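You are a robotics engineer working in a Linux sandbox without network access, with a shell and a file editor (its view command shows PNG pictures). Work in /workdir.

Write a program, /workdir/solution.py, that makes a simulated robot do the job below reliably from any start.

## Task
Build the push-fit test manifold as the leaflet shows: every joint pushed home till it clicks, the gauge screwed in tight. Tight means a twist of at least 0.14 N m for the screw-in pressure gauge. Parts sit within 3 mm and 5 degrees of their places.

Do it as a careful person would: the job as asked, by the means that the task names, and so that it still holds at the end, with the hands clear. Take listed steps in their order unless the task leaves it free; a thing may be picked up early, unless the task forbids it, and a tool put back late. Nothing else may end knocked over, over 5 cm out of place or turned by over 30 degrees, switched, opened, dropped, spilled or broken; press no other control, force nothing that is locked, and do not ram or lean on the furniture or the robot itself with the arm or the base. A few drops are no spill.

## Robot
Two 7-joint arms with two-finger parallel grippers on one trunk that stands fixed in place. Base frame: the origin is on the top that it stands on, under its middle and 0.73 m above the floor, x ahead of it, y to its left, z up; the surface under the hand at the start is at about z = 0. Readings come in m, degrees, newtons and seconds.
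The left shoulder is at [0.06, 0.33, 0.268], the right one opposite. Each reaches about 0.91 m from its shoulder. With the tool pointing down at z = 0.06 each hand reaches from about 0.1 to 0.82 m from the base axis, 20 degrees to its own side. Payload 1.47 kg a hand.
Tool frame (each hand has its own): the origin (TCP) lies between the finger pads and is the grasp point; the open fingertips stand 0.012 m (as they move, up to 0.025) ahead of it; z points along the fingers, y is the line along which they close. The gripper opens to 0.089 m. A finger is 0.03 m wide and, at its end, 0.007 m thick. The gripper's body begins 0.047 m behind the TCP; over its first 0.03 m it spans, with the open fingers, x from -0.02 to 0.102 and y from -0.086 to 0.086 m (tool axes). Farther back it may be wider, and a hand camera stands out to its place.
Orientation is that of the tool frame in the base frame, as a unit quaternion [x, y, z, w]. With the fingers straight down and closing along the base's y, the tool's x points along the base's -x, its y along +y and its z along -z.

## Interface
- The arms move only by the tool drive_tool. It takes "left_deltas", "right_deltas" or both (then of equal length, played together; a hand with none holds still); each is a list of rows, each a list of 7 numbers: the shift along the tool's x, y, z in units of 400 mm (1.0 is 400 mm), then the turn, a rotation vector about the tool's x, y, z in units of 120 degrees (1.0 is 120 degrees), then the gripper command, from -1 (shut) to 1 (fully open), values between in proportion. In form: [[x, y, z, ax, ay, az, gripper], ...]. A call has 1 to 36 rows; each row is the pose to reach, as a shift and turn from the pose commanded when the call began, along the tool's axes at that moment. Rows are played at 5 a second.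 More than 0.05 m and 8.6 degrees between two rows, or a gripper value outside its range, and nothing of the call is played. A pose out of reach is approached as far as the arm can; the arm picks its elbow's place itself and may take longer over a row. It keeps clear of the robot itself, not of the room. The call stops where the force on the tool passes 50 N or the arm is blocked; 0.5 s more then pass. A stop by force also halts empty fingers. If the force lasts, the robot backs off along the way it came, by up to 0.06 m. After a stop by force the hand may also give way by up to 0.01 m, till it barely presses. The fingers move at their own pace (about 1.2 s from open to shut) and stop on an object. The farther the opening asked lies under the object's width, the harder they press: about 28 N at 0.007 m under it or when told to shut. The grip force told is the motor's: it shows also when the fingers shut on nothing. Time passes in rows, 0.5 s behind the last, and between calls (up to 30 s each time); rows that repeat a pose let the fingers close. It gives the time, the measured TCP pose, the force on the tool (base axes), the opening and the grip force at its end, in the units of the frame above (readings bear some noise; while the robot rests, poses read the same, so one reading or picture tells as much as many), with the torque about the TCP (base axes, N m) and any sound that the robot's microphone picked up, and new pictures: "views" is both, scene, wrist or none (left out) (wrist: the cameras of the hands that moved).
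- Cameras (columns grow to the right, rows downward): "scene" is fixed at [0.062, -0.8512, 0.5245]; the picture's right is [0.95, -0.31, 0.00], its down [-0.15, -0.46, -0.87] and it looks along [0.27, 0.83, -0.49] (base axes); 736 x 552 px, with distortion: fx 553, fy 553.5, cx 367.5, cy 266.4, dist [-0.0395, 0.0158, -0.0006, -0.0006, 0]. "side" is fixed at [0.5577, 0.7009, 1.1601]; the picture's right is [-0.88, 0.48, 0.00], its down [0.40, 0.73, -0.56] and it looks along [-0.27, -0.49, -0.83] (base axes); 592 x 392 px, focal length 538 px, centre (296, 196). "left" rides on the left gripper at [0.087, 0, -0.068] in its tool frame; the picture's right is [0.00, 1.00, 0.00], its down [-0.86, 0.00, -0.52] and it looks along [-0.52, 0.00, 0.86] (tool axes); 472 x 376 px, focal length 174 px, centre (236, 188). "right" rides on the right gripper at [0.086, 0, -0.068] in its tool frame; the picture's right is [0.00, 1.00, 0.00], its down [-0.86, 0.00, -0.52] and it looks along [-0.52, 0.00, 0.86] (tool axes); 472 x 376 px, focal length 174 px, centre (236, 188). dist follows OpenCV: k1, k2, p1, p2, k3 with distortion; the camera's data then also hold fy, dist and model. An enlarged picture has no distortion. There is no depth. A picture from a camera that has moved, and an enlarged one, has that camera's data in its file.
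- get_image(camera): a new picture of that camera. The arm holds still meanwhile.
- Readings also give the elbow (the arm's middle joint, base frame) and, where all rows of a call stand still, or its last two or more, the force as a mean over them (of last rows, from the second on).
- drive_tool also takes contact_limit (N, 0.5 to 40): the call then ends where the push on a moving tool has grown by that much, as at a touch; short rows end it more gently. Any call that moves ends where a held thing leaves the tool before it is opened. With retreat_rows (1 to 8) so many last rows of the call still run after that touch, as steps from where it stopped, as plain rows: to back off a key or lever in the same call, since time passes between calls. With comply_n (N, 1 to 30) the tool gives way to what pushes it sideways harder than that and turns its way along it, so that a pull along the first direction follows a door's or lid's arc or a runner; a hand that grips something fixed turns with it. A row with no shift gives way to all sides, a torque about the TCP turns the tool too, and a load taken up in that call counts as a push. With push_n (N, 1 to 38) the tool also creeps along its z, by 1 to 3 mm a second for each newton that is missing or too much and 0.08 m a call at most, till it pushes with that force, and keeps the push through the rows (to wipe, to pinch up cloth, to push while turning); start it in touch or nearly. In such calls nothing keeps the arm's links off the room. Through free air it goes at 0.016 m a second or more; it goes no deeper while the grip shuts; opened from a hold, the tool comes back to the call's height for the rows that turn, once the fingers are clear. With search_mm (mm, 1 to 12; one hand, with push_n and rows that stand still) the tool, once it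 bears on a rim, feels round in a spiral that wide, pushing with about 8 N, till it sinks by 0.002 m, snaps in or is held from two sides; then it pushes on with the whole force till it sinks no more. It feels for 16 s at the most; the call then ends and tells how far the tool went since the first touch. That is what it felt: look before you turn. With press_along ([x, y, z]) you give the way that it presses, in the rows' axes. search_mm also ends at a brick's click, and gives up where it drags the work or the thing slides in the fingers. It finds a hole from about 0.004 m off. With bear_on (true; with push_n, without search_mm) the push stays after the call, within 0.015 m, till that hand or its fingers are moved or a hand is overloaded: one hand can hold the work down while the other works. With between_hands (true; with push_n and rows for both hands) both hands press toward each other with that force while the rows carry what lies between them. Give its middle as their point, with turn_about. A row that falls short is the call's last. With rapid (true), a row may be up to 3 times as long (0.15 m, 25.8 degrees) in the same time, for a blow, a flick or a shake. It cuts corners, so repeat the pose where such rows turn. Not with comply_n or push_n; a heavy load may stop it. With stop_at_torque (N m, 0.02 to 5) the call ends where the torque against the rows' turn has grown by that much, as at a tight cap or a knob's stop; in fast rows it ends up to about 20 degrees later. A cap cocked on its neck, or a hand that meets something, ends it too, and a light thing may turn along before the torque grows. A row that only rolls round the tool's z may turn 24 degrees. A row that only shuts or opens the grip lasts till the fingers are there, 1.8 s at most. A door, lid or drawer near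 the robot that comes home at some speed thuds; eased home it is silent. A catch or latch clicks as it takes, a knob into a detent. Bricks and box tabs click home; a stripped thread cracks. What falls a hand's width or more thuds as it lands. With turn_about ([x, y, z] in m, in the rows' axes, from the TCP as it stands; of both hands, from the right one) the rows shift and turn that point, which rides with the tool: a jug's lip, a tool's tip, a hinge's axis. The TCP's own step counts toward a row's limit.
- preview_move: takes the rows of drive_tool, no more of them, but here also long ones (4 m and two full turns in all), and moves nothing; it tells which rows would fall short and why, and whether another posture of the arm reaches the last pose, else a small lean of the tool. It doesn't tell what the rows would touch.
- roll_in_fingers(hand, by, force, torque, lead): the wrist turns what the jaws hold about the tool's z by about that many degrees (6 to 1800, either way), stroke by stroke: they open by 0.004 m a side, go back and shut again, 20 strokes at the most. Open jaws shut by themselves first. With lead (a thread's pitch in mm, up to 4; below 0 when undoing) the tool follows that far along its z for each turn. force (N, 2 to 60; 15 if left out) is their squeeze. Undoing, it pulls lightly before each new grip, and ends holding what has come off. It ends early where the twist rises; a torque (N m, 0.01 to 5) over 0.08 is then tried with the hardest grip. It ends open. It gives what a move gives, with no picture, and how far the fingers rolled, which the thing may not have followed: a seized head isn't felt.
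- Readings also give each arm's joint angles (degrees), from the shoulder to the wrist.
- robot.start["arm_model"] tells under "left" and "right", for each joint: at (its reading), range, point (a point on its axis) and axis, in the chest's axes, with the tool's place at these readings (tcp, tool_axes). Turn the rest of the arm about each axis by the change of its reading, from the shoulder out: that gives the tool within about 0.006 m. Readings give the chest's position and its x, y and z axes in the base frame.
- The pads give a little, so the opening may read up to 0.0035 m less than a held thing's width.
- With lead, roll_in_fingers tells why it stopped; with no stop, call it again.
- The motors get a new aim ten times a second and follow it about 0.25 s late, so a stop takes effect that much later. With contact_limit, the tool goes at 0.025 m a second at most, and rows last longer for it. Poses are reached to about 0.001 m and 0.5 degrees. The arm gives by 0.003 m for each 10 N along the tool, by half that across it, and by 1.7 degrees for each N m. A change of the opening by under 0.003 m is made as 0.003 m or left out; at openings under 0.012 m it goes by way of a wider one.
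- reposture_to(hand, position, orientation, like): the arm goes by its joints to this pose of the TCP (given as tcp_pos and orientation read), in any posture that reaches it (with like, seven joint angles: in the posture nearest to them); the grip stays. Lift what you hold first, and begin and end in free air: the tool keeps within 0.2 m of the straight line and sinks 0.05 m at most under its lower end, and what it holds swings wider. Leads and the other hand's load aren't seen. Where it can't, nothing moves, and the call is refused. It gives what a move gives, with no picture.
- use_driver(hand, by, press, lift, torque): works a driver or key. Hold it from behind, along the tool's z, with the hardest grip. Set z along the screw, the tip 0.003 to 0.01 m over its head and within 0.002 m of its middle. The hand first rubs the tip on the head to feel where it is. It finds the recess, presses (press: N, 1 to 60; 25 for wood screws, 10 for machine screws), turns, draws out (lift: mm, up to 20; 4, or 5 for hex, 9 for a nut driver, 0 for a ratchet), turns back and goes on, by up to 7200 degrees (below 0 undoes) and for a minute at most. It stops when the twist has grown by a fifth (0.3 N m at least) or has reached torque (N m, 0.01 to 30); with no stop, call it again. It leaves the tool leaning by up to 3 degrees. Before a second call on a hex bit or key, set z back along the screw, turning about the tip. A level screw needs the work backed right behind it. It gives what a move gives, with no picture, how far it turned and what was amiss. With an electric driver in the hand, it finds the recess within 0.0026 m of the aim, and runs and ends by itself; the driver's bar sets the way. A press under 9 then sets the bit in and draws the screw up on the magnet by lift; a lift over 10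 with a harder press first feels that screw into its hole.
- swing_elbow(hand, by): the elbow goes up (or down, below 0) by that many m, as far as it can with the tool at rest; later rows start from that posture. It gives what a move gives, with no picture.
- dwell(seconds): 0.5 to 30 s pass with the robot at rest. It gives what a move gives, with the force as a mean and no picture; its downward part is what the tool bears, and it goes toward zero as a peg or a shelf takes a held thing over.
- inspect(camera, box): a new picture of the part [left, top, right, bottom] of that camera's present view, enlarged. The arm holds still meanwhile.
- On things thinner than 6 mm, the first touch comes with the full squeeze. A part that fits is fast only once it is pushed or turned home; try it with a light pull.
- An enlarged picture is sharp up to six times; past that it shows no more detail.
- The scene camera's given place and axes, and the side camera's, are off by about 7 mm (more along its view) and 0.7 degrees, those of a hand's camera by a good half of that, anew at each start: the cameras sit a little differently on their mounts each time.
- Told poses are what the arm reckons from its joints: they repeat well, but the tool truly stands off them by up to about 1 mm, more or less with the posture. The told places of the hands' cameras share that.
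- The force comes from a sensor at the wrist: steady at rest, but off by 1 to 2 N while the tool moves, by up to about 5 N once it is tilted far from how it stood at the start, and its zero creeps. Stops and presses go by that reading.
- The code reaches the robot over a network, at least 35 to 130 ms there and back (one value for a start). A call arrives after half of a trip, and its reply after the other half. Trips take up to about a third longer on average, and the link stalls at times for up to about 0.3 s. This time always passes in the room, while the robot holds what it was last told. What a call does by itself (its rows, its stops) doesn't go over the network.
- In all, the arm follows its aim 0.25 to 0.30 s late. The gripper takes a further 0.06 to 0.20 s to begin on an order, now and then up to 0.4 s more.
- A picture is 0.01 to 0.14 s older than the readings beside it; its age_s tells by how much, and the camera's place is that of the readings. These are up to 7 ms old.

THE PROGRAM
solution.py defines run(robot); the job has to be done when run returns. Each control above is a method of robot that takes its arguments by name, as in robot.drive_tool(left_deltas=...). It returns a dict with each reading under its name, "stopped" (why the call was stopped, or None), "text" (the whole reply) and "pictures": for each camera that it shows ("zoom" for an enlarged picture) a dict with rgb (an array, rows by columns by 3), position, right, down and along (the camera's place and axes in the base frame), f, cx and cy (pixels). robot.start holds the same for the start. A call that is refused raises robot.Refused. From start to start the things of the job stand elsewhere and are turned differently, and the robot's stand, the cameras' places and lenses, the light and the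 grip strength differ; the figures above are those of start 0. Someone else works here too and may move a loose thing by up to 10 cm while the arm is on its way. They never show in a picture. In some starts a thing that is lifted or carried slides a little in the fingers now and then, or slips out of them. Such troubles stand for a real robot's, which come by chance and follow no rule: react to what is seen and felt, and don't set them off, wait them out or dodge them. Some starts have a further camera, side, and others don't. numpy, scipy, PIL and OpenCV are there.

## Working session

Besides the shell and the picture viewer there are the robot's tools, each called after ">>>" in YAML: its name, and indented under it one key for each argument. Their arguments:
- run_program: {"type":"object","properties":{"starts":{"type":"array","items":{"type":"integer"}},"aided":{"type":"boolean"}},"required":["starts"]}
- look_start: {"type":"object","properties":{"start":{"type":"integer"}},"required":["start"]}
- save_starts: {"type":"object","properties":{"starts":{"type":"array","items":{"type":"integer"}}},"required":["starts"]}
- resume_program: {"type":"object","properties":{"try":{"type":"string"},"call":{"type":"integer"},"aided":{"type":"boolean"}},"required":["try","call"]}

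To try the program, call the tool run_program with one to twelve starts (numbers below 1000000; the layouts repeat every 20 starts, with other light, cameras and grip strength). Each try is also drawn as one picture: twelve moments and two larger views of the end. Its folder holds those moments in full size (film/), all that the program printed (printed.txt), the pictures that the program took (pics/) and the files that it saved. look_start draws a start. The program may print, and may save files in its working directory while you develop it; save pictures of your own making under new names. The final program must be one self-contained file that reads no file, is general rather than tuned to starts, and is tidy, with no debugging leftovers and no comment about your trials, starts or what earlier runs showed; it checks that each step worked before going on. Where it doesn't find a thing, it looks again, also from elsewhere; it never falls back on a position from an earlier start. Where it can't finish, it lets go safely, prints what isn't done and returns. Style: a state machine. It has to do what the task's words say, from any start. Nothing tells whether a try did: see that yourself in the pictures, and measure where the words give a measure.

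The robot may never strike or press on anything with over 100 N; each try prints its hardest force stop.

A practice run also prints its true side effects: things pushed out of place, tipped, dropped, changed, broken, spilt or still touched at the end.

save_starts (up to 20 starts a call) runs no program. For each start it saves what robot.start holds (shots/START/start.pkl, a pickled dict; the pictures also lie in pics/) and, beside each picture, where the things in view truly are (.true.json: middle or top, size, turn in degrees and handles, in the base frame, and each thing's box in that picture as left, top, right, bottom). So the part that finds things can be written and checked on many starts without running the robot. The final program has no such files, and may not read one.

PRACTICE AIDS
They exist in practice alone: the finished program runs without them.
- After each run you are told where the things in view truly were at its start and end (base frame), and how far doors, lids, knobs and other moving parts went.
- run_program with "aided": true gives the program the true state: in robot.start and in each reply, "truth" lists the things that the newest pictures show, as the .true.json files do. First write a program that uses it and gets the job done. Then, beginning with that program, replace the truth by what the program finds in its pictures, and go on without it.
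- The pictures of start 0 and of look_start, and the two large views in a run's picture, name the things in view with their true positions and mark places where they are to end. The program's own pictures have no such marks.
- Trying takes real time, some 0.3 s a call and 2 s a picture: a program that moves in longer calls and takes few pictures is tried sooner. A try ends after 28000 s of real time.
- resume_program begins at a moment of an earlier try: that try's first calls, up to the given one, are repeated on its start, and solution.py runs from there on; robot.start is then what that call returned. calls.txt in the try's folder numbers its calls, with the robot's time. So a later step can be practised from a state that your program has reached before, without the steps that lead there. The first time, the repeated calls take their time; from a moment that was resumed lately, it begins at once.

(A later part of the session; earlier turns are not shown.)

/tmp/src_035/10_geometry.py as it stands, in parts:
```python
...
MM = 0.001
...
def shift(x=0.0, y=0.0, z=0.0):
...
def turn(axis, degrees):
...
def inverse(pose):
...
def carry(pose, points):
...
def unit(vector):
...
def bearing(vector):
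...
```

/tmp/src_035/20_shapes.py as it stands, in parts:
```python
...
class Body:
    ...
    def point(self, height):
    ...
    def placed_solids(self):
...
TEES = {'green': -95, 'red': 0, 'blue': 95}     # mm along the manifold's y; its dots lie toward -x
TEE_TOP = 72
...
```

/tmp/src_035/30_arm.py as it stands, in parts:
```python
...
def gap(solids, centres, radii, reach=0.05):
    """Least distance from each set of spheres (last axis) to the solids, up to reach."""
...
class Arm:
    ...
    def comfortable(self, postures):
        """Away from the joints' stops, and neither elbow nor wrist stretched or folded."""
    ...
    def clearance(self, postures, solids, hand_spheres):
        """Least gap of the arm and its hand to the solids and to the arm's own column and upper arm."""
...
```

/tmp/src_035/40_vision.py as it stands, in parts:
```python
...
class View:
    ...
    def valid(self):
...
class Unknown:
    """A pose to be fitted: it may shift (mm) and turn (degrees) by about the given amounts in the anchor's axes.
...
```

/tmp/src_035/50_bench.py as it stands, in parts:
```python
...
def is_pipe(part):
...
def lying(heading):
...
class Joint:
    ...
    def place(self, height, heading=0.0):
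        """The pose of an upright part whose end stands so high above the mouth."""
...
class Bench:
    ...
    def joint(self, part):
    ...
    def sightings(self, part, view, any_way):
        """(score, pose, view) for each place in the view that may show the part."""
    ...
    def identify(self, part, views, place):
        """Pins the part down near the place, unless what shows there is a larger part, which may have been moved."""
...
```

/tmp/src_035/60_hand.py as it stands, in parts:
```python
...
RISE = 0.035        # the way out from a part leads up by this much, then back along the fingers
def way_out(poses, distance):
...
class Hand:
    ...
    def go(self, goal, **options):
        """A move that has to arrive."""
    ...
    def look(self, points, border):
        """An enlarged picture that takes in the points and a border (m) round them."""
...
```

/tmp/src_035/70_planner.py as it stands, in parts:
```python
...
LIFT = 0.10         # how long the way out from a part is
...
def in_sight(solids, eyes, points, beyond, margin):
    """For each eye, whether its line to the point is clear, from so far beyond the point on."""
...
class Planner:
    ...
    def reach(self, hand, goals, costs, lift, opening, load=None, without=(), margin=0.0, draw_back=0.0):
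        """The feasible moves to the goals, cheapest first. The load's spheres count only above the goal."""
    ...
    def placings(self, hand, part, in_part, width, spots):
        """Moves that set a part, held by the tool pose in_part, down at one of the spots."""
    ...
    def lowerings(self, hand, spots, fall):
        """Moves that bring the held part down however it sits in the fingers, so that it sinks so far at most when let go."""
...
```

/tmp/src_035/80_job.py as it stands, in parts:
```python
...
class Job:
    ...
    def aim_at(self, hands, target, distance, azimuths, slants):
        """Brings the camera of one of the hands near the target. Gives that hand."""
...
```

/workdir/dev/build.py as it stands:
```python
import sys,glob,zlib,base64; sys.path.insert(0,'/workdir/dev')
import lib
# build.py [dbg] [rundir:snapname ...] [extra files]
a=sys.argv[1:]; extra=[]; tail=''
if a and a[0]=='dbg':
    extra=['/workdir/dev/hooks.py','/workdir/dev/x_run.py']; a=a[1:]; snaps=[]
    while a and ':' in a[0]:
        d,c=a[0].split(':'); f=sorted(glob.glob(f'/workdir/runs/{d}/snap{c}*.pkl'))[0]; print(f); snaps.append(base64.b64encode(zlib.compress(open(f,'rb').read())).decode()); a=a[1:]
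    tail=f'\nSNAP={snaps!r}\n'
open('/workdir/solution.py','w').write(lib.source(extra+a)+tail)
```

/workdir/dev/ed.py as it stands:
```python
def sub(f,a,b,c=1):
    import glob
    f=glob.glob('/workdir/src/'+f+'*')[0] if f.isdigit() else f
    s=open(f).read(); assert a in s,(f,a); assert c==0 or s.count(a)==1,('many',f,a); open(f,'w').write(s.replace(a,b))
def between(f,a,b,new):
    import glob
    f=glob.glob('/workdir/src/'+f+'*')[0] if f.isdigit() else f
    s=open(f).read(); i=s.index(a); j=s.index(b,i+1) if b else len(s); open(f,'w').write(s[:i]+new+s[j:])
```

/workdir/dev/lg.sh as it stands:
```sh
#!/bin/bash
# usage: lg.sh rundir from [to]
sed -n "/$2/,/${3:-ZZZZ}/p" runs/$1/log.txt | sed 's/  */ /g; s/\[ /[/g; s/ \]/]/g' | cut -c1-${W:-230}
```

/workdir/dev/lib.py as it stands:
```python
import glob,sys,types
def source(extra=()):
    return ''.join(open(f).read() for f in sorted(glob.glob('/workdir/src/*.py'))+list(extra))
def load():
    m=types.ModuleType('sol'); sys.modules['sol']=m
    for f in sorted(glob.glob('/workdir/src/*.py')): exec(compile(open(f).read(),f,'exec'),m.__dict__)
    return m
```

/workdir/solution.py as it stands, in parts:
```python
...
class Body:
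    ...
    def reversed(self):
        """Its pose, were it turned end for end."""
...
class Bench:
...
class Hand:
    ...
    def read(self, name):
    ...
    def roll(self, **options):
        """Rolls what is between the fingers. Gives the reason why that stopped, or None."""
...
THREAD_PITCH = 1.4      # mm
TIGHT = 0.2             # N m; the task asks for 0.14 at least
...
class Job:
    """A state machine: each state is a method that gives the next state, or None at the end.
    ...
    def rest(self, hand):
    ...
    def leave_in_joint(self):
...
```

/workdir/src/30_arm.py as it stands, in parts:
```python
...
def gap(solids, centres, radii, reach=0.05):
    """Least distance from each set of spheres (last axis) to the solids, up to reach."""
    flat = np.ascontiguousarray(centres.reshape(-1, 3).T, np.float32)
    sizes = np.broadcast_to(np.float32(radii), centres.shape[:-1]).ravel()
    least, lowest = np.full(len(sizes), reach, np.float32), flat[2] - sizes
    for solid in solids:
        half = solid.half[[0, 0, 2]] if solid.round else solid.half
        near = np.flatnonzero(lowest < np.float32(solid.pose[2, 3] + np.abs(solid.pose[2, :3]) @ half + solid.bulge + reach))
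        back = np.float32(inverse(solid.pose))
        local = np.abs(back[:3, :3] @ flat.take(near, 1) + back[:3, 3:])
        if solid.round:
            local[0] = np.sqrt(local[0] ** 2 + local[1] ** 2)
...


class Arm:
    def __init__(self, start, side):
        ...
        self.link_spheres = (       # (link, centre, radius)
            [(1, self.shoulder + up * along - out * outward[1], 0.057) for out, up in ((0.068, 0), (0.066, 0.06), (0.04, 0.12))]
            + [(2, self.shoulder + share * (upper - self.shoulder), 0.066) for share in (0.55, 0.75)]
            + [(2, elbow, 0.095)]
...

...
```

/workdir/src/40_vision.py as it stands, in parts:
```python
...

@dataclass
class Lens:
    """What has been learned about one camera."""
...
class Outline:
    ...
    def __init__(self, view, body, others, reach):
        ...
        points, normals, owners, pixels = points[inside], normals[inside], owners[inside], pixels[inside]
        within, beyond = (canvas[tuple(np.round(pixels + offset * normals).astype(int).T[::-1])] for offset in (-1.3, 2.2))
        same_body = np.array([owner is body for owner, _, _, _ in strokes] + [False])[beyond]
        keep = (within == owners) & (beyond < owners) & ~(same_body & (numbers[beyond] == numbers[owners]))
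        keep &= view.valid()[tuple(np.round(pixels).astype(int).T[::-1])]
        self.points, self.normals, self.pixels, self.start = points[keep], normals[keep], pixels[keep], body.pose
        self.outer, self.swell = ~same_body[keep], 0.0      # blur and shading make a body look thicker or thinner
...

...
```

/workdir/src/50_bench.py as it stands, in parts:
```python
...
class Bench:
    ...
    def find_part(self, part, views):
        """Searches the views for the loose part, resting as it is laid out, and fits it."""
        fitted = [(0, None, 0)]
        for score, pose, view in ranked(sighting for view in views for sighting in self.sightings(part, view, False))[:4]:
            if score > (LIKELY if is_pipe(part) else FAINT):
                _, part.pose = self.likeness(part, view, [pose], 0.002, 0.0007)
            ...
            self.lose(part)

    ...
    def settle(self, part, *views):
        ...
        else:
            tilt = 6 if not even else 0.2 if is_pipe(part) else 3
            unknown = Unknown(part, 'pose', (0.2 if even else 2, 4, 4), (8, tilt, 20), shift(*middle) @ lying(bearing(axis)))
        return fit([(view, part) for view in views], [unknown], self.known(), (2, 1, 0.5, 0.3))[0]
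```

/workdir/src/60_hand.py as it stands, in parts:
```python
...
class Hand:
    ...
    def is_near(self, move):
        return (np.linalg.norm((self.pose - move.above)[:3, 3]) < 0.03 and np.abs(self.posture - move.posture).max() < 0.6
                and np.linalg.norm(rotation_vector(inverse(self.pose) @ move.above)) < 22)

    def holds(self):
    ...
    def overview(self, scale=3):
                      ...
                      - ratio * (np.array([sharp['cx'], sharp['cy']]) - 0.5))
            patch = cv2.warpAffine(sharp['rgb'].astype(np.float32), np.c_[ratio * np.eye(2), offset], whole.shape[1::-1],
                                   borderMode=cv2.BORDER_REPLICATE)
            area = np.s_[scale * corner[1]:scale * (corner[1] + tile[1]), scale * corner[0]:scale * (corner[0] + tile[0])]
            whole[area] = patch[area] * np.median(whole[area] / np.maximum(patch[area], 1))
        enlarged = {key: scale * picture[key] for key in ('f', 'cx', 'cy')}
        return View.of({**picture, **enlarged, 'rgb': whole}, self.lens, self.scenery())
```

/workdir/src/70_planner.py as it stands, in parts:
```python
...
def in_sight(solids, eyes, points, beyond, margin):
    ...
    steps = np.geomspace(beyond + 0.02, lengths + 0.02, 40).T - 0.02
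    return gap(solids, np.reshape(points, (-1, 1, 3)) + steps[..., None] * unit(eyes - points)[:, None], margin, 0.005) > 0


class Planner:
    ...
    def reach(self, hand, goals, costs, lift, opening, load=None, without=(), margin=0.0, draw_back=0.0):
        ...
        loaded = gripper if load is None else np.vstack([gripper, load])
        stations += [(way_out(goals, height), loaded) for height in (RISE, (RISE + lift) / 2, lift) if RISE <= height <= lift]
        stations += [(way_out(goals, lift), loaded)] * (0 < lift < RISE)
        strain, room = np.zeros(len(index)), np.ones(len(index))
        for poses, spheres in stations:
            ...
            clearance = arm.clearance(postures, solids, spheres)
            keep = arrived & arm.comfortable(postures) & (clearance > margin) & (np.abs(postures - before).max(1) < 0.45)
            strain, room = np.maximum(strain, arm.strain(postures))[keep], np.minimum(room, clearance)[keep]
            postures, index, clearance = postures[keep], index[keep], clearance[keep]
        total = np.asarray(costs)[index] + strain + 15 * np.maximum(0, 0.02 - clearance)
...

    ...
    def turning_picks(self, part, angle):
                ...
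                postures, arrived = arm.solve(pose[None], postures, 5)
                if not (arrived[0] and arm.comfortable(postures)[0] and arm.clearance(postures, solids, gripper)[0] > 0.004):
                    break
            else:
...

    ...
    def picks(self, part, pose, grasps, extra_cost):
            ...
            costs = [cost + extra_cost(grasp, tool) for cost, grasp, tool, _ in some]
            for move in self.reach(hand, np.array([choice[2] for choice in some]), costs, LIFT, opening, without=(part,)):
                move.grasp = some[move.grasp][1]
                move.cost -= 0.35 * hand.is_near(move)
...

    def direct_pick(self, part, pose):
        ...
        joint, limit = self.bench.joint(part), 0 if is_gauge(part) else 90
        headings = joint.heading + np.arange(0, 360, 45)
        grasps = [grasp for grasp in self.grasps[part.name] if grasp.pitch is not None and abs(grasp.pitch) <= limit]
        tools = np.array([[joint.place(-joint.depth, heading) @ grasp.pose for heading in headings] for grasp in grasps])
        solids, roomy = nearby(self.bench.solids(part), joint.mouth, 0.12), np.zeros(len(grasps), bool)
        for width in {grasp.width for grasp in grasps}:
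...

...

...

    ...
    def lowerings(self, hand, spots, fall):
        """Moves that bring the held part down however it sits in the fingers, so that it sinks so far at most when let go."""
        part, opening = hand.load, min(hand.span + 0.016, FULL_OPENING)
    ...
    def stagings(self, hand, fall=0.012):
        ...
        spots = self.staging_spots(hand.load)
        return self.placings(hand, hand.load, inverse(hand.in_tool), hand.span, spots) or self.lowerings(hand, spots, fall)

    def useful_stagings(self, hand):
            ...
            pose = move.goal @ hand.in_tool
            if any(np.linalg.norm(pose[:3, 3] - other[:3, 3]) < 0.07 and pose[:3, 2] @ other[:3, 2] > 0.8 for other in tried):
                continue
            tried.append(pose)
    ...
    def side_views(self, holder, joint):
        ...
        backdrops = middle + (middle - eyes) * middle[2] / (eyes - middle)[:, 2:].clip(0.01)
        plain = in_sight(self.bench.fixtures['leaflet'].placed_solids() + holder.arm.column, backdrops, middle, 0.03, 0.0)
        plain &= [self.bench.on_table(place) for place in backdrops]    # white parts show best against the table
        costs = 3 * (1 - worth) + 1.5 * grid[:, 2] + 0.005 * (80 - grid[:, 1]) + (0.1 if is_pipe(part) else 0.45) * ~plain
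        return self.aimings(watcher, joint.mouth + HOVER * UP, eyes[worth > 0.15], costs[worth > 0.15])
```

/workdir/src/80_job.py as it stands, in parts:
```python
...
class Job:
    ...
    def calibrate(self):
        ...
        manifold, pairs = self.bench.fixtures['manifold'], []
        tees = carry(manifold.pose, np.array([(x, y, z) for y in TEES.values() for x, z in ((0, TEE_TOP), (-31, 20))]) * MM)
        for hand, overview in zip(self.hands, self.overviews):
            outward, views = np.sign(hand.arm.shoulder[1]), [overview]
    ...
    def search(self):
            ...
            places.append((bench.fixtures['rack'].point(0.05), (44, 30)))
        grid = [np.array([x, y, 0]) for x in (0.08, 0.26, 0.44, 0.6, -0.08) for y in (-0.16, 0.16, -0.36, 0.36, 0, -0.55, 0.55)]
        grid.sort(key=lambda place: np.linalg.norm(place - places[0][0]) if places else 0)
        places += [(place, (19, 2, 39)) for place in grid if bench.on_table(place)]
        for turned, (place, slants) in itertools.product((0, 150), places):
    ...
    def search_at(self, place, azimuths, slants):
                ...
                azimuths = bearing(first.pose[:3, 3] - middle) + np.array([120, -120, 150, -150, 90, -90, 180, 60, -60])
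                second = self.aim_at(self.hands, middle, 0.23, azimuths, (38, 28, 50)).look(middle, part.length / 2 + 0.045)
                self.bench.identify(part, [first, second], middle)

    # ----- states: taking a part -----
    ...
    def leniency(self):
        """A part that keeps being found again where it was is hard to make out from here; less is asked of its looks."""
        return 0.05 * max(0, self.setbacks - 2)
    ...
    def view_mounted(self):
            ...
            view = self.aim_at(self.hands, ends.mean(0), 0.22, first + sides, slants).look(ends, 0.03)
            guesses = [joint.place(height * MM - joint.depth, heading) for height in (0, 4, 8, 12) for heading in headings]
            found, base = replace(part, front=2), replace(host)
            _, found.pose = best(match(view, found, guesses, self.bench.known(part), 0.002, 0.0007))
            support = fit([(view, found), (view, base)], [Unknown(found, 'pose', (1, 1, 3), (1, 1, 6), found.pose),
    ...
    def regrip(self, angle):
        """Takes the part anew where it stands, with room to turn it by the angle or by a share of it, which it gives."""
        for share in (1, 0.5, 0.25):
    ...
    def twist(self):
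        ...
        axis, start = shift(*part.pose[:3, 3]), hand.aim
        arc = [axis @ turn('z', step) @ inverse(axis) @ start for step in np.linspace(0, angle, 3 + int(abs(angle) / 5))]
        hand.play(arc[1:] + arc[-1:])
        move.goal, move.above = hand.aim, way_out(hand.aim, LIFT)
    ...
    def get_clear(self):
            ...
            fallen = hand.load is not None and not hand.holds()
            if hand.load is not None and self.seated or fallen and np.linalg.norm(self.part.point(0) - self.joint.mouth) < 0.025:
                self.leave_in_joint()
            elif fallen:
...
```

```bash
cd /workdir; cat > /tmp/tidy.py <<'EOF'
import sys; sys.path.insert(0,'dev')
from ed import *
sub('30',"""        near = np.flatnonzero(lowest < np.float32(solid.pose[2, 3] + np.abs(solid.pose[2, :3]) @ half + solid.bulge + reach))
""","""        top = solid.pose[2, 3] + np.abs(solid.pose[2, :3]) @ half + solid.bulge
        near = np.flatnonzero(lowest < np.float32(top + reach))
""")
sub('30',"""out * outward[1], 0.057) for out, up in""","""out * outward[1], 0.057)
             for out, up in""")
sub('40',"""        within, beyond = (canvas[tuple(np.round(pixels + offset * normals).astype(int).T[::-1])] for offset in (-1.3, 2.2))
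""","""        within, beyond = (at_pixels(canvas, pixels + offset * normals) for offset in (-1.3, 2.2))
""")
sub('40',"""        keep &= view.valid()[tuple(np.round(pixels).astype(int).T[::-1])]
""","""        keep &= at_pixels(view.valid(), pixels)
""")
sub('40',"""@dataclass
class Lens:""","""def at_pixels(image, pixels):
    return image[tuple(np.round(pixels).astype(int).T[::-1])]


@dataclass
class Lens:""")
sub('50',"""        fitted = [(0, None, 0)]
        for score, pose, view in ranked(sighting for view in views for sighting in self.sightings(part, view, False))[:4]:
""","""        fitted, sightings = [(0, None, 0)], [each for view in views for each in self.sightings(part, view, False)]
        for score, pose, view in ranked(sightings)[:4]:
""")
sub('50',"""            tilt = 6 if not even else 0.2 if is_pipe(part) else 3
            unknown = Unknown(part, 'pose', (0.2 if even else 2, 4, 4), (8, tilt, 20), shift(*middle) @ lying(bearing(axis)))
""","""            tilt, anchor = 6 if not even else 0.2 if is_pipe(part) else 3, shift(*middle) @ lying(bearing(axis))
            unknown = Unknown(part, 'pose', (0.2 if even else 2, 4, 4), (8, tilt, 20), anchor)
""")
sub('60',"""        return (np.linalg.norm((self.pose - move.above)[:3, 3]) < 0.03 and np.abs(self.posture - move.posture).max() < 0.6
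""","""        return (np.linalg.norm((self.pose - move.above)[:3, 3]) < 0.03
                and np.abs(self.posture - move.posture).max() < 0.6
""")
sub('60',"""            patch = cv2.warpAffine(sharp['rgb'].astype(np.float32), np.c_[ratio * np.eye(2), offset], whole.shape[1::-1],
                                   borderMode=cv2.BORDER_REPLICATE)
            area = np.s_[scale * corner[1]:scale * (corner[1] + tile[1]), scale * corner[0]:scale * (corner[0] + tile[0])]
""","""            patch = cv2.warpAffine(sharp['rgb'].astype(np.float32), np.c_[ratio * np.eye(2), offset],
                                   whole.shape[1::-1], borderMode=cv2.BORDER_REPLICATE)
            left, top, right, bottom = scale * np.r_[corner, corner + tile]
            area = np.s_[top:bottom, left:right]
""")
sub('70',"""    return gap(solids, np.reshape(points, (-1, 1, 3)) + steps[..., None] * unit(eyes - points)[:, None], margin, 0.005) > 0
""","""    lines = np.reshape(points, (-1, 1, 3)) + steps[..., None] * unit(eyes - points)[:, None]
    return gap(solids, lines, margin, 0.005) > 0
""")
sub('70',"""        stations += [(way_out(goals, height), loaded) for height in (RISE, (RISE + lift) / 2, lift) if RISE <= height <= lift]
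        stations += [(way_out(goals, lift), loaded)] * (0 < lift < RISE)
""","""        heights = (RISE, (RISE + lift) / 2, lift) if lift >= RISE else (lift,) if lift else ()
        stations += [(way_out(goals, height), loaded) for height in heights]
""")
sub('70',"""            keep = arrived & arm.comfortable(postures) & (clearance > margin) & (np.abs(postures - before).max(1) < 0.45)
""","""            keep = arrived & arm.comfortable(postures) & (clearance > margin)
            keep &= np.abs(postures - before).max(1) < 0.45
""")
sub('70',"""                if not (arrived[0] and arm.comfortable(postures)[0] and arm.clearance(postures, solids, gripper)[0] > 0.004):
""","""                if not (arrived & arm.comfortable(postures) & (arm.clearance(postures, solids, gripper) > 0.004)).all():
""")
sub('70',"""            for move in self.reach(hand, np.array([choice[2] for choice in some]), costs, LIFT, opening, without=(part,)):
""","""            goals = np.array([tool for _, _, tool, _ in some])
            for move in self.reach(hand, goals, costs, LIFT, opening, without=(part,)):
""")
sub('70',"""        headings = joint.heading + np.arange(0, 360, 45)
""","""        homes = np.array([joint.place(-joint.depth, joint.heading + angle) for angle in range(0, 360, 45)])
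""")
sub('70',"""        tools = np.array([[joint.place(-joint.depth, heading) @ grasp.pose for heading in headings] for grasp in grasps])
""","""        tools = np.array([homes @ grasp.pose for grasp in grasps])
""")
sub('70','''"""Moves that bring the held part down however it sits in the fingers, so that it sinks so far at most when let go."""''',
 '''"""Moves that bring the held part down however it sits in the fingers; let go, it falls so far at most."""''')
sub('70',"""        return self.placings(hand, hand.load, inverse(hand.in_tool), hand.span, spots) or self.lowerings(hand, spots, fall)
""","""        return (self.placings(hand, hand.load, inverse(hand.in_tool), hand.span, spots)
                or self.lowerings(hand, spots, fall))
""")
sub('70',"""            if any(np.linalg.norm(pose[:3, 3] - other[:3, 3]) < 0.07 and pose[:3, 2] @ other[:3, 2] > 0.8 for other in tried):
""","""            if any(np.linalg.norm((pose - other)[:3, 3]) < 0.07 and pose[:3, 2] @ other[:3, 2] > 0.8
                   for other in tried):
""")
sub('70',"""        plain = in_sight(self.bench.fixtures['leaflet'].placed_solids() + holder.arm.column, backdrops, middle, 0.03, 0.0)
""","""        pale = self.bench.fixtures['leaflet'].placed_solids() + holder.arm.column
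        plain = in_sight(pale, backdrops, middle, 0.03, 0.0)
""")
sub('70',"""        costs = 3 * (1 - worth) + 1.5 * grid[:, 2] + 0.005 * (80 - grid[:, 1]) + (0.1 if is_pipe(part) else 0.45) * ~plain
""","""        costs = 3 * (1 - worth) + 1.5 * grid[:, 2] + 0.005 * (80 - grid[:, 1])
        costs += (0.1 if is_pipe(part) else 0.45) * ~plain
""")
sub('80',"""        tees = carry(manifold.pose, np.array([(x, y, z) for y in TEES.values() for x, z in ((0, TEE_TOP), (-31, 20))]) * MM)
""","""        marks = [(x, y, z) for y in TEES.values() for x, z in ((0, TEE_TOP), (-31, 20))]
        tees = carry(manifold.pose, np.multiply(marks, MM))
""")
sub('80',"""        grid = [np.array([x, y, 0]) for x in (0.08, 0.26, 0.44, 0.6, -0.08) for y in (-0.16, 0.16, -0.36, 0.36, 0, -0.55, 0.55)]
""","""        grid = [np.array([x, y, 0])
                for x in (0.08, 0.26, 0.44, 0.6, -0.08) for y in (-0.16, 0.16, -0.36, 0.36, 0, -0.55, 0.55)]
""")
sub('80',"""                second = self.aim_at(self.hands, middle, 0.23, azimuths, (38, 28, 50)).look(middle, part.length / 2 + 0.045)
                self.bench.identify(part, [first, second], middle)
""","""                hand = self.aim_at(self.hands, middle, 0.23, azimuths, (38, 28, 50))
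                self.bench.identify(part, [first, hand.look(middle, part.length / 2 + 0.045)], middle)
""")
sub('80','''"""A part that keeps being found again where it was is hard to make out from here; less is asked of its looks."""''',
 '''"""A part that keeps being found again where it was is hard to make out; less is then asked of its looks."""''')
sub('80',"""            guesses = [joint.place(height * MM - joint.depth, heading) for height in (0, 4, 8, 12) for heading in headings]
""","""            guesses = [joint.place(height * MM - joint.depth, heading)
                       for height in (0, 4, 8, 12) for heading in headings]
""")
sub('80','''"""Takes the part anew where it stands, with room to turn it by the angle or by a share of it, which it gives."""''',
 '''"""Takes the part anew where it stands, with room to turn it by the angle or a share of it. Gives that."""''')
sub('80',"""        arc = [axis @ turn('z', step) @ inverse(axis) @ start for step in np.linspace(0, angle, 3 + int(abs(angle) / 5))]
""","""        steps = np.linspace(0, angle, 3 + int(abs(angle) / 5))
        arc = [axis @ turn('z', step) @ inverse(axis) @ start for step in steps]
""")
sub('80',"""            if hand.load is not None and self.seated or fallen and np.linalg.norm(self.part.point(0) - self.joint.mouth) < 0.025:
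""","""            at_joint = fallen and np.linalg.norm(self.part.point(0) - self.joint.mouth) < 0.025
            if at_joint or hand.load is not None and self.seated:
""")
EOF
python /tmp/tidy.py; awk 'length>120 {printf "%s:%d (%d): %s\n", FILENAME, FNR, length, $0}' src/*.py; cat dev/hooks.py | head -130; cat dev/x_drop.py dev/x_run.py
```

```text
import pickle,time,traceback
np.set_printoptions(precision=4,suppress=True,linewidth=220)
class Recorder:
    def __init__(s,robot):
        s.robot=robot; s.Refused=robot.Refused; s.start=robot.start; s.f=open('log.pkl','wb'); pickle.dump(('start',{},dict(robot.start)),s.f); s.t=robot.start['clock']; s.n=0
        s.txt=open('log.txt','w')
    def note(s,*a): print(*a,file=s.txt); s.txt.flush()
    def __getattr__(s,name):
        def call(**kw):
            s.n+=1
            try: r=getattr(s.robot,name)(**kw)
            except s.Refused as e:
                pickle.dump((name,kw,str(e)),s.f); s.note(name,'REFUSED',e); raise
            pickle.dump((name,kw,dict(r)),s.f); s.f.flush()
            h=kw.get('hand') or kw.get('camera') or ('left' if 'left_deltas' in kw else 'right')
            extra=[l[:260] for l in r['text'].split('\n') if not l.startswith(('left_','right_','left j','right j','chest','clock'))]
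            opts={k:v for k,v in kw.items() if k not in('left_deltas','right_deltas','hand','camera','position','orientation','like')}
            if name in('inspect','get_image') : pass
            else: s.note(s.n,name[:5],h[0],len(kw.get(h+'_deltas',())),opts or '','t',r['clock'],np.round(np.array(r[h+'_tcp_pos'])*1000,1),'F',np.array(r[h+'_contact_force']),'T',np.array(r[h+'_wrist_torque']),'w',r[h+'_width'],r[h+'_finger_force'],np.round(r[h+'_joint angles']).astype(int) if name[:3]=='rep' else '',r['stopped'] or '',extra or '')
            return r
        return call

_grip=Job.grip; _dropped={}
def _grip_drop(job):
    nxt=_grip(job); name=job.part.name; rnd=np.random.default_rng(int(abs(job.link.robot.start['left_tcp_pos'][0])*1e5)+len(_dropped)*7+len(job.bench.mounted))
    if name not in _dropped:
        _dropped[name]=1
        if rnd.random()<0.45:
            h=job.hand; job.link.robot.note('   DROP',name); h.move(shift(*rnd.uniform(-.012,.012,2))@h.aim); h.set_opening(h.span+.008); h.set_opening(0); h.confirm_hold()
    return nxt
Job.grip=_grip_drop

def _rgb(view):
    t=view.tone; g=t[...,2]-(t[...,0]+t[...,1])/3
    return np.clip(np.exp(np.dstack([g+t[...,0],g,g+t[...,1]]))-8,0,255).astype(np.uint8)
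def run(robot):
    import os,sys
    rec=Recorder(robot); snap=SNAP and min((pickle.loads(zlib.decompress(base64.b64decode(x))) for x in SNAP),key=lambda x:sum(np.abs(np.array(x['reading'][k])-robot.start[k]).sum() for k in('left_joint angles','right_joint angles','clock')))
    if snap:
        rec.n=snap['n']; rec.start=dict(snap['reading']); rec.start.update({k:v for k,v in robot.start.items() if k!='pictures'}); rec.start['pictures']={s:dict(f=f,cx=c[0],cy=c[1],rgb=np.zeros((376,472,3))) for s,(f,c) in snap['cams'].items()}
    job=Job(rec); G=globals(); fit0=fit; cnt=[0]; os.makedirs('fits',exist_ok=True); state=['']
    def fit1(pairs,unknowns,others,widths):
        before=[b.pose for _,b in pairs]; r=fit0(pairs,unknowns,others,widths)
        if state[0] in('survey','calibrate') or (pairs[0][1].front==2 and len(unknowns)==1 and isinstance(unknowns[0],GripUnknown)): return r
        return draw(pairs,others,r,before)
    def draw(pairs,others,r,before):
        cnt[0]+=1; ims={}
        for (v,b),s,p0 in zip(pairs,r,before):
            if v.tone.shape[0]>400: continue
            im=ims.setdefault(id(v),_rgb(v)); o=Outline(v,b,list(others),.001)
            if len(o.points):
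                for p,u in zip(o.pixels,o.pull(.00035)[1]): im[int(round(p[1])),int(round(p[0]))]=(0,255,0) if u>.5 else (255,0,255)
            if b.front==2 and job.hand.in_tool is not None: rec.note('   in_tool',np.round(job.hand.in_tool[:3,3]*1000,1),np.round(job.hand.in_tool[:3,2],3))
            rec.note('   fit',cnt[0],b.name,'support %.2f'%s,'moved',np.round((b.pose-p0)[:3,3]*1000,1),np.round(rotation_vector(b.pose@inverse(p0)),1),'at',np.round(b.pose[:3,3]*1000,1),'lean %.1f'%lean(b.pose))
        if state[0] in('align','carry','check','exp','grip','approach') and False:
            pickle.dump(([(v.tone.astype(np.float16),v.told,v.lens.correction,v.lens.table,v.focal,v.centre,[(x.name,[(p.corners.astype(np.float32),p.colour) for p in x.pieces],x.pose,x.front) for x in v.scenery],b.name,b.pose,b.front,b.sunk) for v,b in pairs]),open(f'fit{cnt[0]:03d}.pkl','wb'))
        for k,im in enumerate(ims.values()):
            cv2.putText(im,f'{cnt[0]} {state[0]} '+' '.join('%.2f'%s for s in r),(3,12),0,.45,(255,255,0),1); cv2.imwrite(f'fit{cnt[0]:03d}{"abcdefgh"[k]}.jpg',im[:,:,::-1],[1,95])
        return r
    G['fit']=fit1
    fl0=Hand.find_load
    def fl(h,views,others):
        p0=h.load.pose; r=fl0(h,views,others); prs=[(v,h.load) for v in views]
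        os_=[Outline(v,h.load,list(others),.001) for v in views]
        draw(prs,others,[float(o.pull(.00035)[1].sum()/max(len(o.points),20)) for o in os_],[p0]*len(views)); return r
    Hand.find_load=fl
    def wrap(name):
        f=getattr(job,name)
        def g():
            state[0]=name; t=time.process_time(); mv=job.hand and job.hand.entered
            rec.note('==',name,job.part and job.part.name,'call',rec.n,*(('pitch',mv.grasp.pitch,np.round(mv.grasp.pose[:3,3]*1000),'cost %.2f'%mv.cost,mv.hand.side) if name=='grip' else ()))
            pickle.dump(take_snap(job,name,rec.n),open(f'snap{rec.n}_{name}.pkl','wb'))
            try: return f()
            except Setback as e: rec.note('!! setback',e); raise
        g.__name__=name; setattr(job,name,g)
    for name in 'survey calibrate search approach grip set_down take_out carry align seat push release press twist screw check recover give_up finish next_step'.split():
        if hasattr(job,name): wrap(name)
    pin0=Bench.pin_down
    def pin(b,p,views,place):
        st=state[0]; state[0]='survey'; r=pin0(b,p,views,place); state[0]=st
        rec.note('   pin_down',p.name,np.round(place*1000),r,*((np.round(p.middle()*1000,1),np.round(p.pose[:3,2],2)) if r else ()))
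        return r
    Bench.pin_down=pin
    res0=Bench.resemblance
    def res(b,p,v):
        r=res0(b,p,v)
        if state[0]!='survey': rec.note('   resemblance %.2f'%r,state[0])
        return r
    Bench.resemblance=res
    play0=Hand.play
    def play(h,poses,**o):
        r=play0(h,poses,**o)
        if h.load is not None and state[0] in('align','seat','push','exp') and job.seen:
            rec.note('      end-mouth',np.round((h.load.pose[:3,3]-job.seen.mouth)*1000,1),'aimed',np.round(((poses[-1]@h.in_tool)[:3,3]-job.seen.mouth)*1000,1),'lean %.1f'%lean(h.load.pose))
        return r
    Hand.play=play
    if snap:
        put_snap(job,snap); job.survey=getattr(job,snap['state'])
        if 'experiment' in G: state[0]='exp'; job.survey=lambda: experiment(job,rec)
    try: job.run()
    finally:
        pickle.dump(dict(poses={x.name:x.pose for x in job.bench.known()},extent=job.bench.extent,lens=[(h.lens.correction,h.lens.white,h.lens.table) for h in job.hands]),open('poses.pkl','wb'))
        print('clock',job.link.reading['clock'],'cpu',round(time.process_time()))

import zlib,base64
def _enc(job,v):
    if isinstance(v,Hand): return ('@hand',v.side)
    if isinstance(v,Body): return ('@body',v.name)
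    if isinstance(v,(Joint,Grasp,Move)): return ('@obj',type(v).__name__,{k:_enc(job,x) for k,x in v.__dict__.items()})
    return v
def _dec(job,v):
    if isinstance(v,tuple) and len(v) and isinstance(v[0],str):
        if v[0]=='@hand': return job.hands[v[1]=='left']
        if v[0]=='@body': return (job.bench.parts|job.bench.fixtures)[v[1]]
        if v[0]=='@obj': return globals()[v[1]](**{k:_dec(job,x) for k,x in v[2].items()})
    return v
def take_snap(job,state,n):
    b=job.bench
    return dict(state=state,n=n,reading={k:v for k,v in job.link.reading.items() if k!='pictures'},cams={h.side:(h.focal,h.centre) for h in job.hands},clicks=job.link.clicks,
      job={k:_enc(job,v) for k,v in job.__dict__.items() if k not in('link','bench','hands','planner','overviews','view','sought') and not callable(v)},
      bench={k:v for k,v in b.__dict__.items() if k not in('parts','fixtures')},bodies={k:(x.pose,x.sunk,x.front) for k,x in (b.parts|b.fixtures).items()},
      hands=[({k:_enc(job,v) for k,v in h.__dict__.items() if k not in('link','other','arm','lens')},dict(h.lens.__dict__)) for h in job.hands])
def put_snap(job,s):
    b=job.bench; b.__dict__.update(s['bench']); job.link.clicks=s['clicks']
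    for k,(p,su,fr) in s['bodies'].items(): x=(b.parts|b.fixtures)[k]; x.pose,x.sunk,x.front=p,su,fr
    job.__dict__.update({k:_dec(job,v) for k,v in s['job'].items()})
    for h,(d,l) in zip(job.hands,s['hands']): h.__dict__.update({k:_dec(job,v) for k,v in d.items()}); h.lens.__dict__.update(l)
```

```bash
cd /workdir; cat > dev/x_wrong.py <<'EOF'

_conf=Bench.confirm; _inj={'yellow':True,'gauge':True}
def _conf_wrong(b,part,view,leniency=0.0):
    if part.name=='yellow pipe' and _inj['yellow'] and _inj.get('flipped'):
        part.pose=part.reversed()
    r=_conf(b,part,view,leniency)
    if r and part.name=='yellow pipe' and _inj['yellow']:
        part.pose=part.reversed(); _inj['flipped']=True
    return r
Bench.confirm=_conf_wrong
_take=Job.take_out
def _take_out(job):
    if job.part.name=='yellow pipe': _inj['yellow']=False
    return _take(job)
Job.take_out=_take_out
_screw=Job.screw
def _screw_short(job):
    if not _inj['gauge']: return _screw(job)
    _inj['gauge']=False
    job.rest(job.hand.other); job.leave_in_joint()
    job.hand.roll(by=600, lead=THREAD_PITCH, torque=TIGHT, force=25); job.fast=True
    return job.release
Job.screw=_screw_short
EOF
python dev/build.py dbg dev/x_wrong.py; python -c "import ast;ast.parse(open('solution.py').read())"; tail -32 solution.py | head -5
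```

```text
      bench={k:v for k,v in b.__dict__.items() if k not in('parts','fixtures')},bodies={k:(x.pose,x.sunk,x.front) for k,x in (b.parts|b.fixtures).items()},
      hands=[({k:_enc(job,v) for k,v in h.__dict__.items() if k not in('link','other','arm','lens')},dict(h.lens.__dict__)) for h in job.hands])
def put_snap(job,s):
    b=job.bench; b.__dict__.update(s['bench']); job.link.clicks=s['clicks']
    for k,(p,su,fr) in s['bodies'].items(): x=(b.parts|b.fixtures)[k]; x.pose,x.sunk,x.front=p,su,fr
```

>>> run_program:
  starts: [207,216,202,219]
  aided: true

```text
start 207: the program ran to its end; ended at 1375 s after 767 calls; force stops 0; side effects: none; picture: runs/036_start207/film.png
truly, at the start (base frame, m): red-taped copper pipe middle [0.345, 0.285, 0.07], turned -90.0 degrees; blue-taped copper pipe middle [0.345, 0.225, 0.043], turned -90.0 degrees; green-taped copper pipe middle [0.265, 0.285, 0.055], turned -90.0 degrees; push-fit gauge fitting middle [0.411, -0.532, 0.013], turned -95.0 degrees; screw-in pressure gauge middle [0.467, -0.315, 0.022], turned 73.0 degrees; push-fit relief valve middle [0.377, -0.203, 0.012], turned -166.0 degrees; push-fit shut-off valve middle [0.213, -0.277, 0.015], turned 90.0 degrees; yellow-taped copper pipe middle [0.365, -0.079, 0.008], turned -32.0 degrees; push-fit stop end middle [0.188, -0.376, 0.016], turned -48.0 degrees; leaflet middle [0.578, -0.001, 0.133], turned -91.0 degrees
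truly, at the end (base frame, m): red-taped copper pipe middle [0.265, -0.05, 0.117], turned -43.0 degrees; blue-taped copper pipe middle [0.265, 0.045, 0.09], turned -46.0 degrees; green-taped copper pipe middle [0.265, -0.145, 0.102], turned -29.0 degrees; push-fit gauge fitting middle [0.265, -0.05, 0.183], turned -45.0 degrees; screw-in pressure gauge middle [0.265, -0.05, 0.214], turned 89.0 degrees; push-fit relief valve middle [0.265, -0.145, 0.166], turned 23.0 degrees; push-fit shut-off valve middle [0.261, 0.045, 0.144], turned -93.0 degrees; yellow-taped copper pipe middle [0.459, 0.382, 0.007], turned 0.0 degrees; push-fit stop end middle [0.188, -0.376, 0.016], turned -48.0 degrees
push: the yellow pipe has missed its joint
carry: no way to get a hand there
push: the yellow pipe has missed its joint
push: the yellow pipe has missed its joint
push: the yellow pipe has missed its joint
push: the yellow pipe has missed its joint
push: the yellow pipe has missed its joint
push: the yellow pipe has missed its joint
push: the yellow pipe has missed its joint
Not done: yellow pipe, stop end
clock 1374.8 cpu 192

start 216: the program ran to its end; ended at 1221 s after 649 calls; force stops 0; side effects: none; picture: runs/036_start216/film.png
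truly, at the start (base frame, m): red-taped copper pipe middle [0.295, 0.335, 0.07], turned -90.0 degrees; blue-taped copper pipe middle [0.295, 0.275, 0.043], turned -90.0 degrees; green-taped copper pipe middle [0.215, 0.335, 0.055], turned -90.0 degrees; push-fit gauge fitting middle [0.142, -0.159, 0.013], turned 134.0 degrees; screw-in pressure gauge middle [0.274, -0.141, 0.022], turned 19.0 degrees; push-fit relief valve middle [0.248, -0.284, 0.018], turned 22.0 degrees; push-fit shut-off valve middle [0.419, -0.244, 0.011], turned -142.0 degrees; yellow-taped copper pipe middle [0.233, 0.474, 0.008], turned 139.0 degrees; push-fit stop end middle [0.268, -0.358, 0.021], turned -180.0 degrees; leaflet middle [0.492, 0.06, 0.133], turned -92.0 degrees
truly, at the end (base frame, m): red-taped copper pipe middle [0.215, 0.0, 0.117], turned -23.0 degrees; blue-taped copper pipe middle [0.215, 0.095, 0.09], turned -36.0 degrees; green-taped copper pipe middle [0.215, -0.095, 0.102], turned -20.0 degrees; push-fit gauge fitting middle [0.215, 0.0, 0.183], turned 30.0 degrees; screw-in pressure gauge middle [0.215, 0.0, 0.214], turned 70.0 degrees; push-fit relief valve middle [0.215, -0.095, 0.166], turned -31.0 degrees; push-fit shut-off valve middle [0.21, 0.095, 0.144], turned -90.0 degrees; yellow-taped copper pipe middle [0.44, -0.47, 0.008], turned 0.0 degrees; push-fit stop end middle [0.268, -0.358, 0.021], turned -180.0 degrees
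push: the yellow pipe has missed its joint
push: the yellow pipe has missed its joint
press: the yellow pipe did not click
press: the yellow pipe did not click
set_down: no way to get a hand there
set_down: no way to get a hand there
carry: no way to get a hand there
carry: no way to get a hand there
set_down: no way to get a hand there
carry: no way to get a hand there
Not done: yellow pipe, stop end
clock 1221.3 cpu 181

start 202: the program ran to its end; ended at 1465 s after 842 calls; force stops 0; side effects: none; picture: runs/036_start202/film.png
truly, at the start (base frame, m): red-taped copper pipe middle [0.345, 0.335, 0.07], turned -90.0 degrees; blue-taped copper pipe middle [0.345, 0.275, 0.043], turned -90.0 degrees; green-taped copper pipe middle [0.265, 0.335, 0.055], turned -90.0 degrees; push-fit gauge fitting middle [0.353, -0.096, 0.013], turned 163.0 degrees; screw-in pressure gauge middle [0.369, -0.359, 0.027], turned 166.0 degrees; push-fit relief valve middle [0.425, -0.417, 0.012], turned 54.0 degrees; push-fit shut-off valve middle [0.376, 0.026, 0.011], turned -177.0 degrees; yellow-taped copper pipe middle [0.183, 0.168, 0.008], turned 142.0 degrees; push-fit stop end middle [0.174, -0.248, 0.016], turned -56.0 degrees; leaflet middle [0.57, 0.015, 0.133], turned -89.0 degrees
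truly, at the end (base frame, m): red-taped copper pipe middle [0.265, 0.0, 0.117], turned -161.0 degrees; blue-taped copper pipe middle [0.265, 0.095, 0.09], turned -43.0 degrees; green-taped copper pipe middle [0.265, -0.095, 0.102], turned -10.0 degrees; push-fit gauge fitting middle [0.265, 0.0, 0.183], turned 59.0 degrees; screw-in pressure gauge middle [0.265, 0.0, 0.214], turned 169.0 degrees; push-fit relief valve middle [0.265, -0.095, 0.166], turned -158.0 degrees; push-fit shut-off valve middle [0.261, 0.095, 0.144], turned -89.0 degrees; yellow-taped copper pipe middle [0.4, -0.122, 0.007], turned 30.0 degrees; push-fit stop end middle [0.174, -0.248, 0.016], turned -56.0 degrees
push: the yellow pipe has missed its joint
push: the yellow pipe has missed its joint
push: the yellow pipe has missed its joint
push: the yellow pipe has missed its joint
push: the yellow pipe has missed its joint
push: the yellow pipe has missed its joint
push: the yellow pipe has missed its joint
push: the yellow pipe has missed its joint
push: the yellow pipe has missed its joint
Not done: yellow pipe, stop end
clock 1464.9 cpu 218

start 219: the program ran to its end; ended at 1319 s after 785 calls; force stops 0; side effects: none; picture: runs/036_start219/film.png
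truly, at the start (base frame, m): red-taped copper pipe middle [0.395, 0.385, 0.07], turned -90.0 degrees; blue-taped copper pipe middle [0.395, 0.325, 0.043], turned -90.0 degrees; green-taped copper pipe middle [0.315, 0.385, 0.055], turned -90.0 degrees; push-fit gauge fitting middle [0.514, -0.206, 0.013], turned 100.0 degrees; screw-in pressure gauge middle [0.131, 0.04, 0.022], turned -74.0 degrees; push-fit relief valve middle [0.557, -0.127, 0.012], turned -67.0 degrees; push-fit shut-off valve middle [0.336, -0.181, 0.016], turned 163.0 degrees; yellow-taped copper pipe middle [0.377, 0.124, 0.008], turned -115.0 degrees; push-fit stop end middle [0.365, -0.257, 0.021], turned 0.0 degrees; leaflet middle [0.587, 0.168, 0.133], turned -83.0 degrees
truly, at the end (base frame, m): red-taped copper pipe middle [0.315, 0.05, 0.117], turned 165.0 degrees; blue-taped copper pipe middle [0.315, 0.145, 0.09], turned -35.0 degrees; green-taped copper pipe middle [0.315, -0.045, 0.102], turned -44.0 degrees; push-fit gauge fitting middle [0.315, 0.05, 0.183], turned 60.0 degrees; screw-in pressure gauge middle [0.315, 0.05, 0.214], turned 35.0 degrees; push-fit relief valve middle [0.315, -0.045, 0.166], turned -22.0 degrees; push-fit shut-off valve middle [0.31, 0.145, 0.144], turned -91.0 degrees; yellow-taped copper pipe middle [0.535, -0.33, 0.008], turned -178.0 degrees; push-fit stop end middle [0.365, -0.257, 0.021], turned 0.0 degrees
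push: the yellow pipe has missed its joint
push: the yellow pipe has missed its joint
push: the yellow pipe has missed its joint
push: the yellow pipe has missed its joint
push: the yellow pipe has missed its joint
carry: no way to get a hand there
press: the yellow pipe did not click
press: the yellow pipe did not click
set_down: no way to get a hand there
Not done: yellow pipe, stop end
clock 1319.0 cpu 194
```

```bash
cd /workdir; W=200 dev/lg.sh 036_start202 "== seat yellow" | grep -v "fit \|in_tool" | head -64
```

```text
== seat yellow pipe call 431
432 drive r 2 t 918.9 [287.7 93.8 232.6] F [0.5 0.9 0.5] T [-0.06 -0.09 0.09] w 0.0145 28.5 
 end-mouth [-0.6 -0.4 3.] aimed [0. -0. 3.] lean 0.2
433 drive r 13 {'contact_limit': 9} t 922.1 [287.9 94.1 220.4] F [0.3 0.6 0.6] T [-0.04 -0.11 0.05] w 0.0145 27.5 
 end-mouth [-0.4 -0.1 -9.2] aimed [0. -0. -9.5] lean 0.2
== push yellow pipe call 433
434 drive r 6 {'contact_limit': 15} t 923.9 [288. 94.3 209.6] F [0.4 0.9 0.5] T [-0.06 -0.1 0.1] w 0.0145 27.8 
 end-mouth [-0.3 0.1 -20.] aimed [0. -0. -20.] lean 0.2
435 drive r 1 t 924.8 [287.9 94.3 207.7] F [0. 1.4 0.6] T [-0.09 -0.09 0.15] w 0.0145 28.3 
 end-mouth [-0.5 0.1 -21.9] aimed [-0. -0. -22.] lean 0.2
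436 drive r 1 t 925.6 [288.1 94.6 207.6] F [0.6 0.8 4.8] T [-0.09 -0.03 0.14] w 0.0145 28.1 
 end-mouth [-0.3 0.5 -22.] aimed [-0.1 0.1 -24.] lean 0.1
437 drive r 1 t 926.5 [288.7 94.4 207.6] F [0.8 0.5 9.2] T [-0.1 0.07 0.09] w 0.0145 28.2 
 end-mouth [0.1 0.4 -21.9] aimed [-0.1 0.1 -26.] lean 0.2
438 drive r 1 t 927.3 [289.1 94.7 207.4] F [0.6 0.1 12.8] T [-0.16 0.16 0.12] w 0.0145 27.7 
 end-mouth [0.4 0.7 -22.1] aimed [-0. -0. -28.] lean 0.3
439 drive r 1 t 928.1 [289.2 94.8 207.3] F [0.5 -0.1 16.3] T [-0.17 0.25 0.15] w 0.0145 28.6 
 end-mouth [0.5 0.9 -22.1] aimed [-0. -0.1 -30.] lean 0.5
440 drive r 1 t 929.0 [289.4 95.1 207.2] F [0.9 -0.3 18.6] T [-0.17 0.31 0.13] w 0.0145 27.8 
 end-mouth [0.6 1.2 -22.2] aimed [-0. -0.3 -32.] lean 0.5
441 drive r 1 t 929.8 [289.2 94.9 207.] F [0.5 0.1 22.2] T [-0.12 0.39 0.1] w 0.0145 27.9 
 end-mouth [0.3 1.2 -22.4] aimed [0. -0.5 -34.] lean 0.7
442 drive r 1 t 930.7 [288.7 95.3 206.1] F [0.2 -0.1 25.6] T [-0.2 0.49 0.16] w 0.0145 27.8 
 end-mouth [-0.4 1.6 -23.2] aimed [0. -0.6 -36.] lean 0.9
443 drive r 1 t 931.5 [288.7 95.4 205.8] F [0.5 -0.3 28.1] T [-0.21 0.52 0.17] w 0.0145 27.9 
 end-mouth [-0.4 1.7 -23.5] aimed [0. -0.7 -38.] lean 0.9
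444 drive r 3 t 932.7 [288.6 95.2 205.9] F [0.1 0.8 1.2] T [-0.08 -0.09 0.1] w 0.0145 28.2 
 end-mouth [-0.5 1.5 -23.4] aimed [-0.4 1.7 -23.5] lean 1.0
445 drive r 4 {'contact_limit': 5} t 934.3 [289.1 97.5 206.1] F [0.3 -3.6 2.4] T [-0.31 0. 0.19] w 0.0145 27.4 
 end-mouth [-0. 3.2 -23.2] aimed [-0.4 5.7 -23.4] lean 0.8
446 drive r 1 t 935.1 [288.5 95.8 206.5] F [1.1 1.2 1.] T [-0.05 -0.04 0.08] w 0.0145 27.9 
 end-mouth [-0.6 2.1 -22.8] aimed [-0.4 1.7 -23.5] lean 0.9
!! setback the yellow pipe has missed its joint
== recover yellow pipe call 446
447 drive r 6 t 937.0 [288.5 95. 245.6] F [0.5 1.2 0.4] T [-0.08 -0.07 0.13] w 0.0145 27.4 
448 drive r 2 t 938.0 [290. 95.2 245.8] F [0.1 0.4 0.3] T [-0.03 -0.08 0.02] w 0.0145 28.3 
449 drive l 1 t 938.9 [286.9 293.1 330.9] F [0.8 -1.5 1.2] T [0.27 0.03 -0.11] w 0.0384 0.0 
== carry yellow pipe call 450
451 repos l 0 t 942.2 [220. 520.2 429.8] F [0.7 -0.9 0.5] T [0.14 0.07 -0.05] w 0.0384 0.0 [-44 -30 1 109 -7 112 150] 
452 drive l 1 t 943.0 [219.9 520.1 429.8] F [0.9 -0.9 0.7] T [0.13 0.09 -0.05] w 0.0384 0.1 
453 repos r 0 t 944.1 [285.7 90.9 245.5] F [0.4 1.1 0.5] T [-0.12 -0.1 0.12] w 0.0145 27.2 [39 23 1 96 44 99 47] 
454 drive r 1 t 945.0 [285.6 90.9 245.2] F [0.4 0.7 0.4] T [-0.09 -0.08 0.08] w 0.0145 27.6 
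456 repos l 0 t 949.6 [327.5 284.6 330.5] F [1.5 -1.6 1.3] T [0.28 0.09 -0.24] w 0.0384 0.1 [-25 -21 0 130 37 108 47] 
457 drive l 1 t 950.4 [327.4 284.8 330.5] F [1.4 -1.6 1.3] T [0.29 0.08 -0.23] w 0.0384 0.1 
== align yellow pipe call 457
460 drive r 3 t 952.9 [288.1 88.8 235.3] F [0.4 1. 0.4] T [-0.1 -0.09 0.11] w 0.0145 27.5 
 end-mouth [0.3 -0.3 8.5] aimed [0. 0. 8.] lean 0.1
== seat yellow pipe call 462
463 drive r 2 t 955.1 [287.5 89.2 230.5] F [0.2 1.1 0.3] T [-0.1 -0.08 0.13] w 0.0145 28.2 
 end-mouth [-0.4 0.2 2.4] aimed [0. 0. 3.] lean 0.1
464 drive r 13 {'contact_limit': 9} t 958.4 [287.6 89.3 218.2] F [0.5 1.6 0.5] T [-0.14 -0.1 0.2] w 0.0145 28.1 
 end-mouth [-0.4 0.3 -9.9] aimed [0. 0. -9.5] lean 0.2
== push yellow pipe call 464
465 drive r 6 {'contact_limit': 15} t 960.2 [287.7 89.2 207.9] F [0.6 1.4 0.4] T [-0.13 -0.07 0.17] w 0.0145 27.8 
 end-mouth [-0.3 0.3 -20.1] aimed [0. 0. -20.] lean 0.3
466 drive r 1 t 961.1 [288. 89.2 206.3] F [0.2 1.1 1.5] T [-0.1 -0.07 0.12] w 0.0145 27.8 
 end-mouth [0. 0.2 -21.8] aimed [0.1 0. -22.] lean 0.2
467 drive r 1 t 961.9 [288.2 89.4 206.3] F [0. 0.2 5.5] T [-0.14 0. 0.14] w 0.0145 28.1 
 end-mouth [0.1 0.5 -21.7] aimed [0.1 0. -24.] lean 0.3
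468 drive r 1 t 962.8 [288.4 89.6 206.3] F [-0.1 -0.7 9.7] T [-0.18 0.11 0.16] w 0.0145 27.9 
 end-mouth [0.2 0.7 -21.7] aimed [0. -0.1 -26.] lean 0.4
469 drive r 1 t 963.6 [288.7 89.4 206.1] F [0. -0.5 13.7] T [-0.17 0.2 0.15] w 0.0145 28.5 
 end-mouth [0.4 0.6 -21.8] aimed [-0. -0.4 -28.] lean 0.6
470 drive r 1 t 964.5 [289.1 89.2 206.] F [-0.1 -0.7 17.8] T [-0.21 0.3 0.21] w 0.0145 28.3 
```

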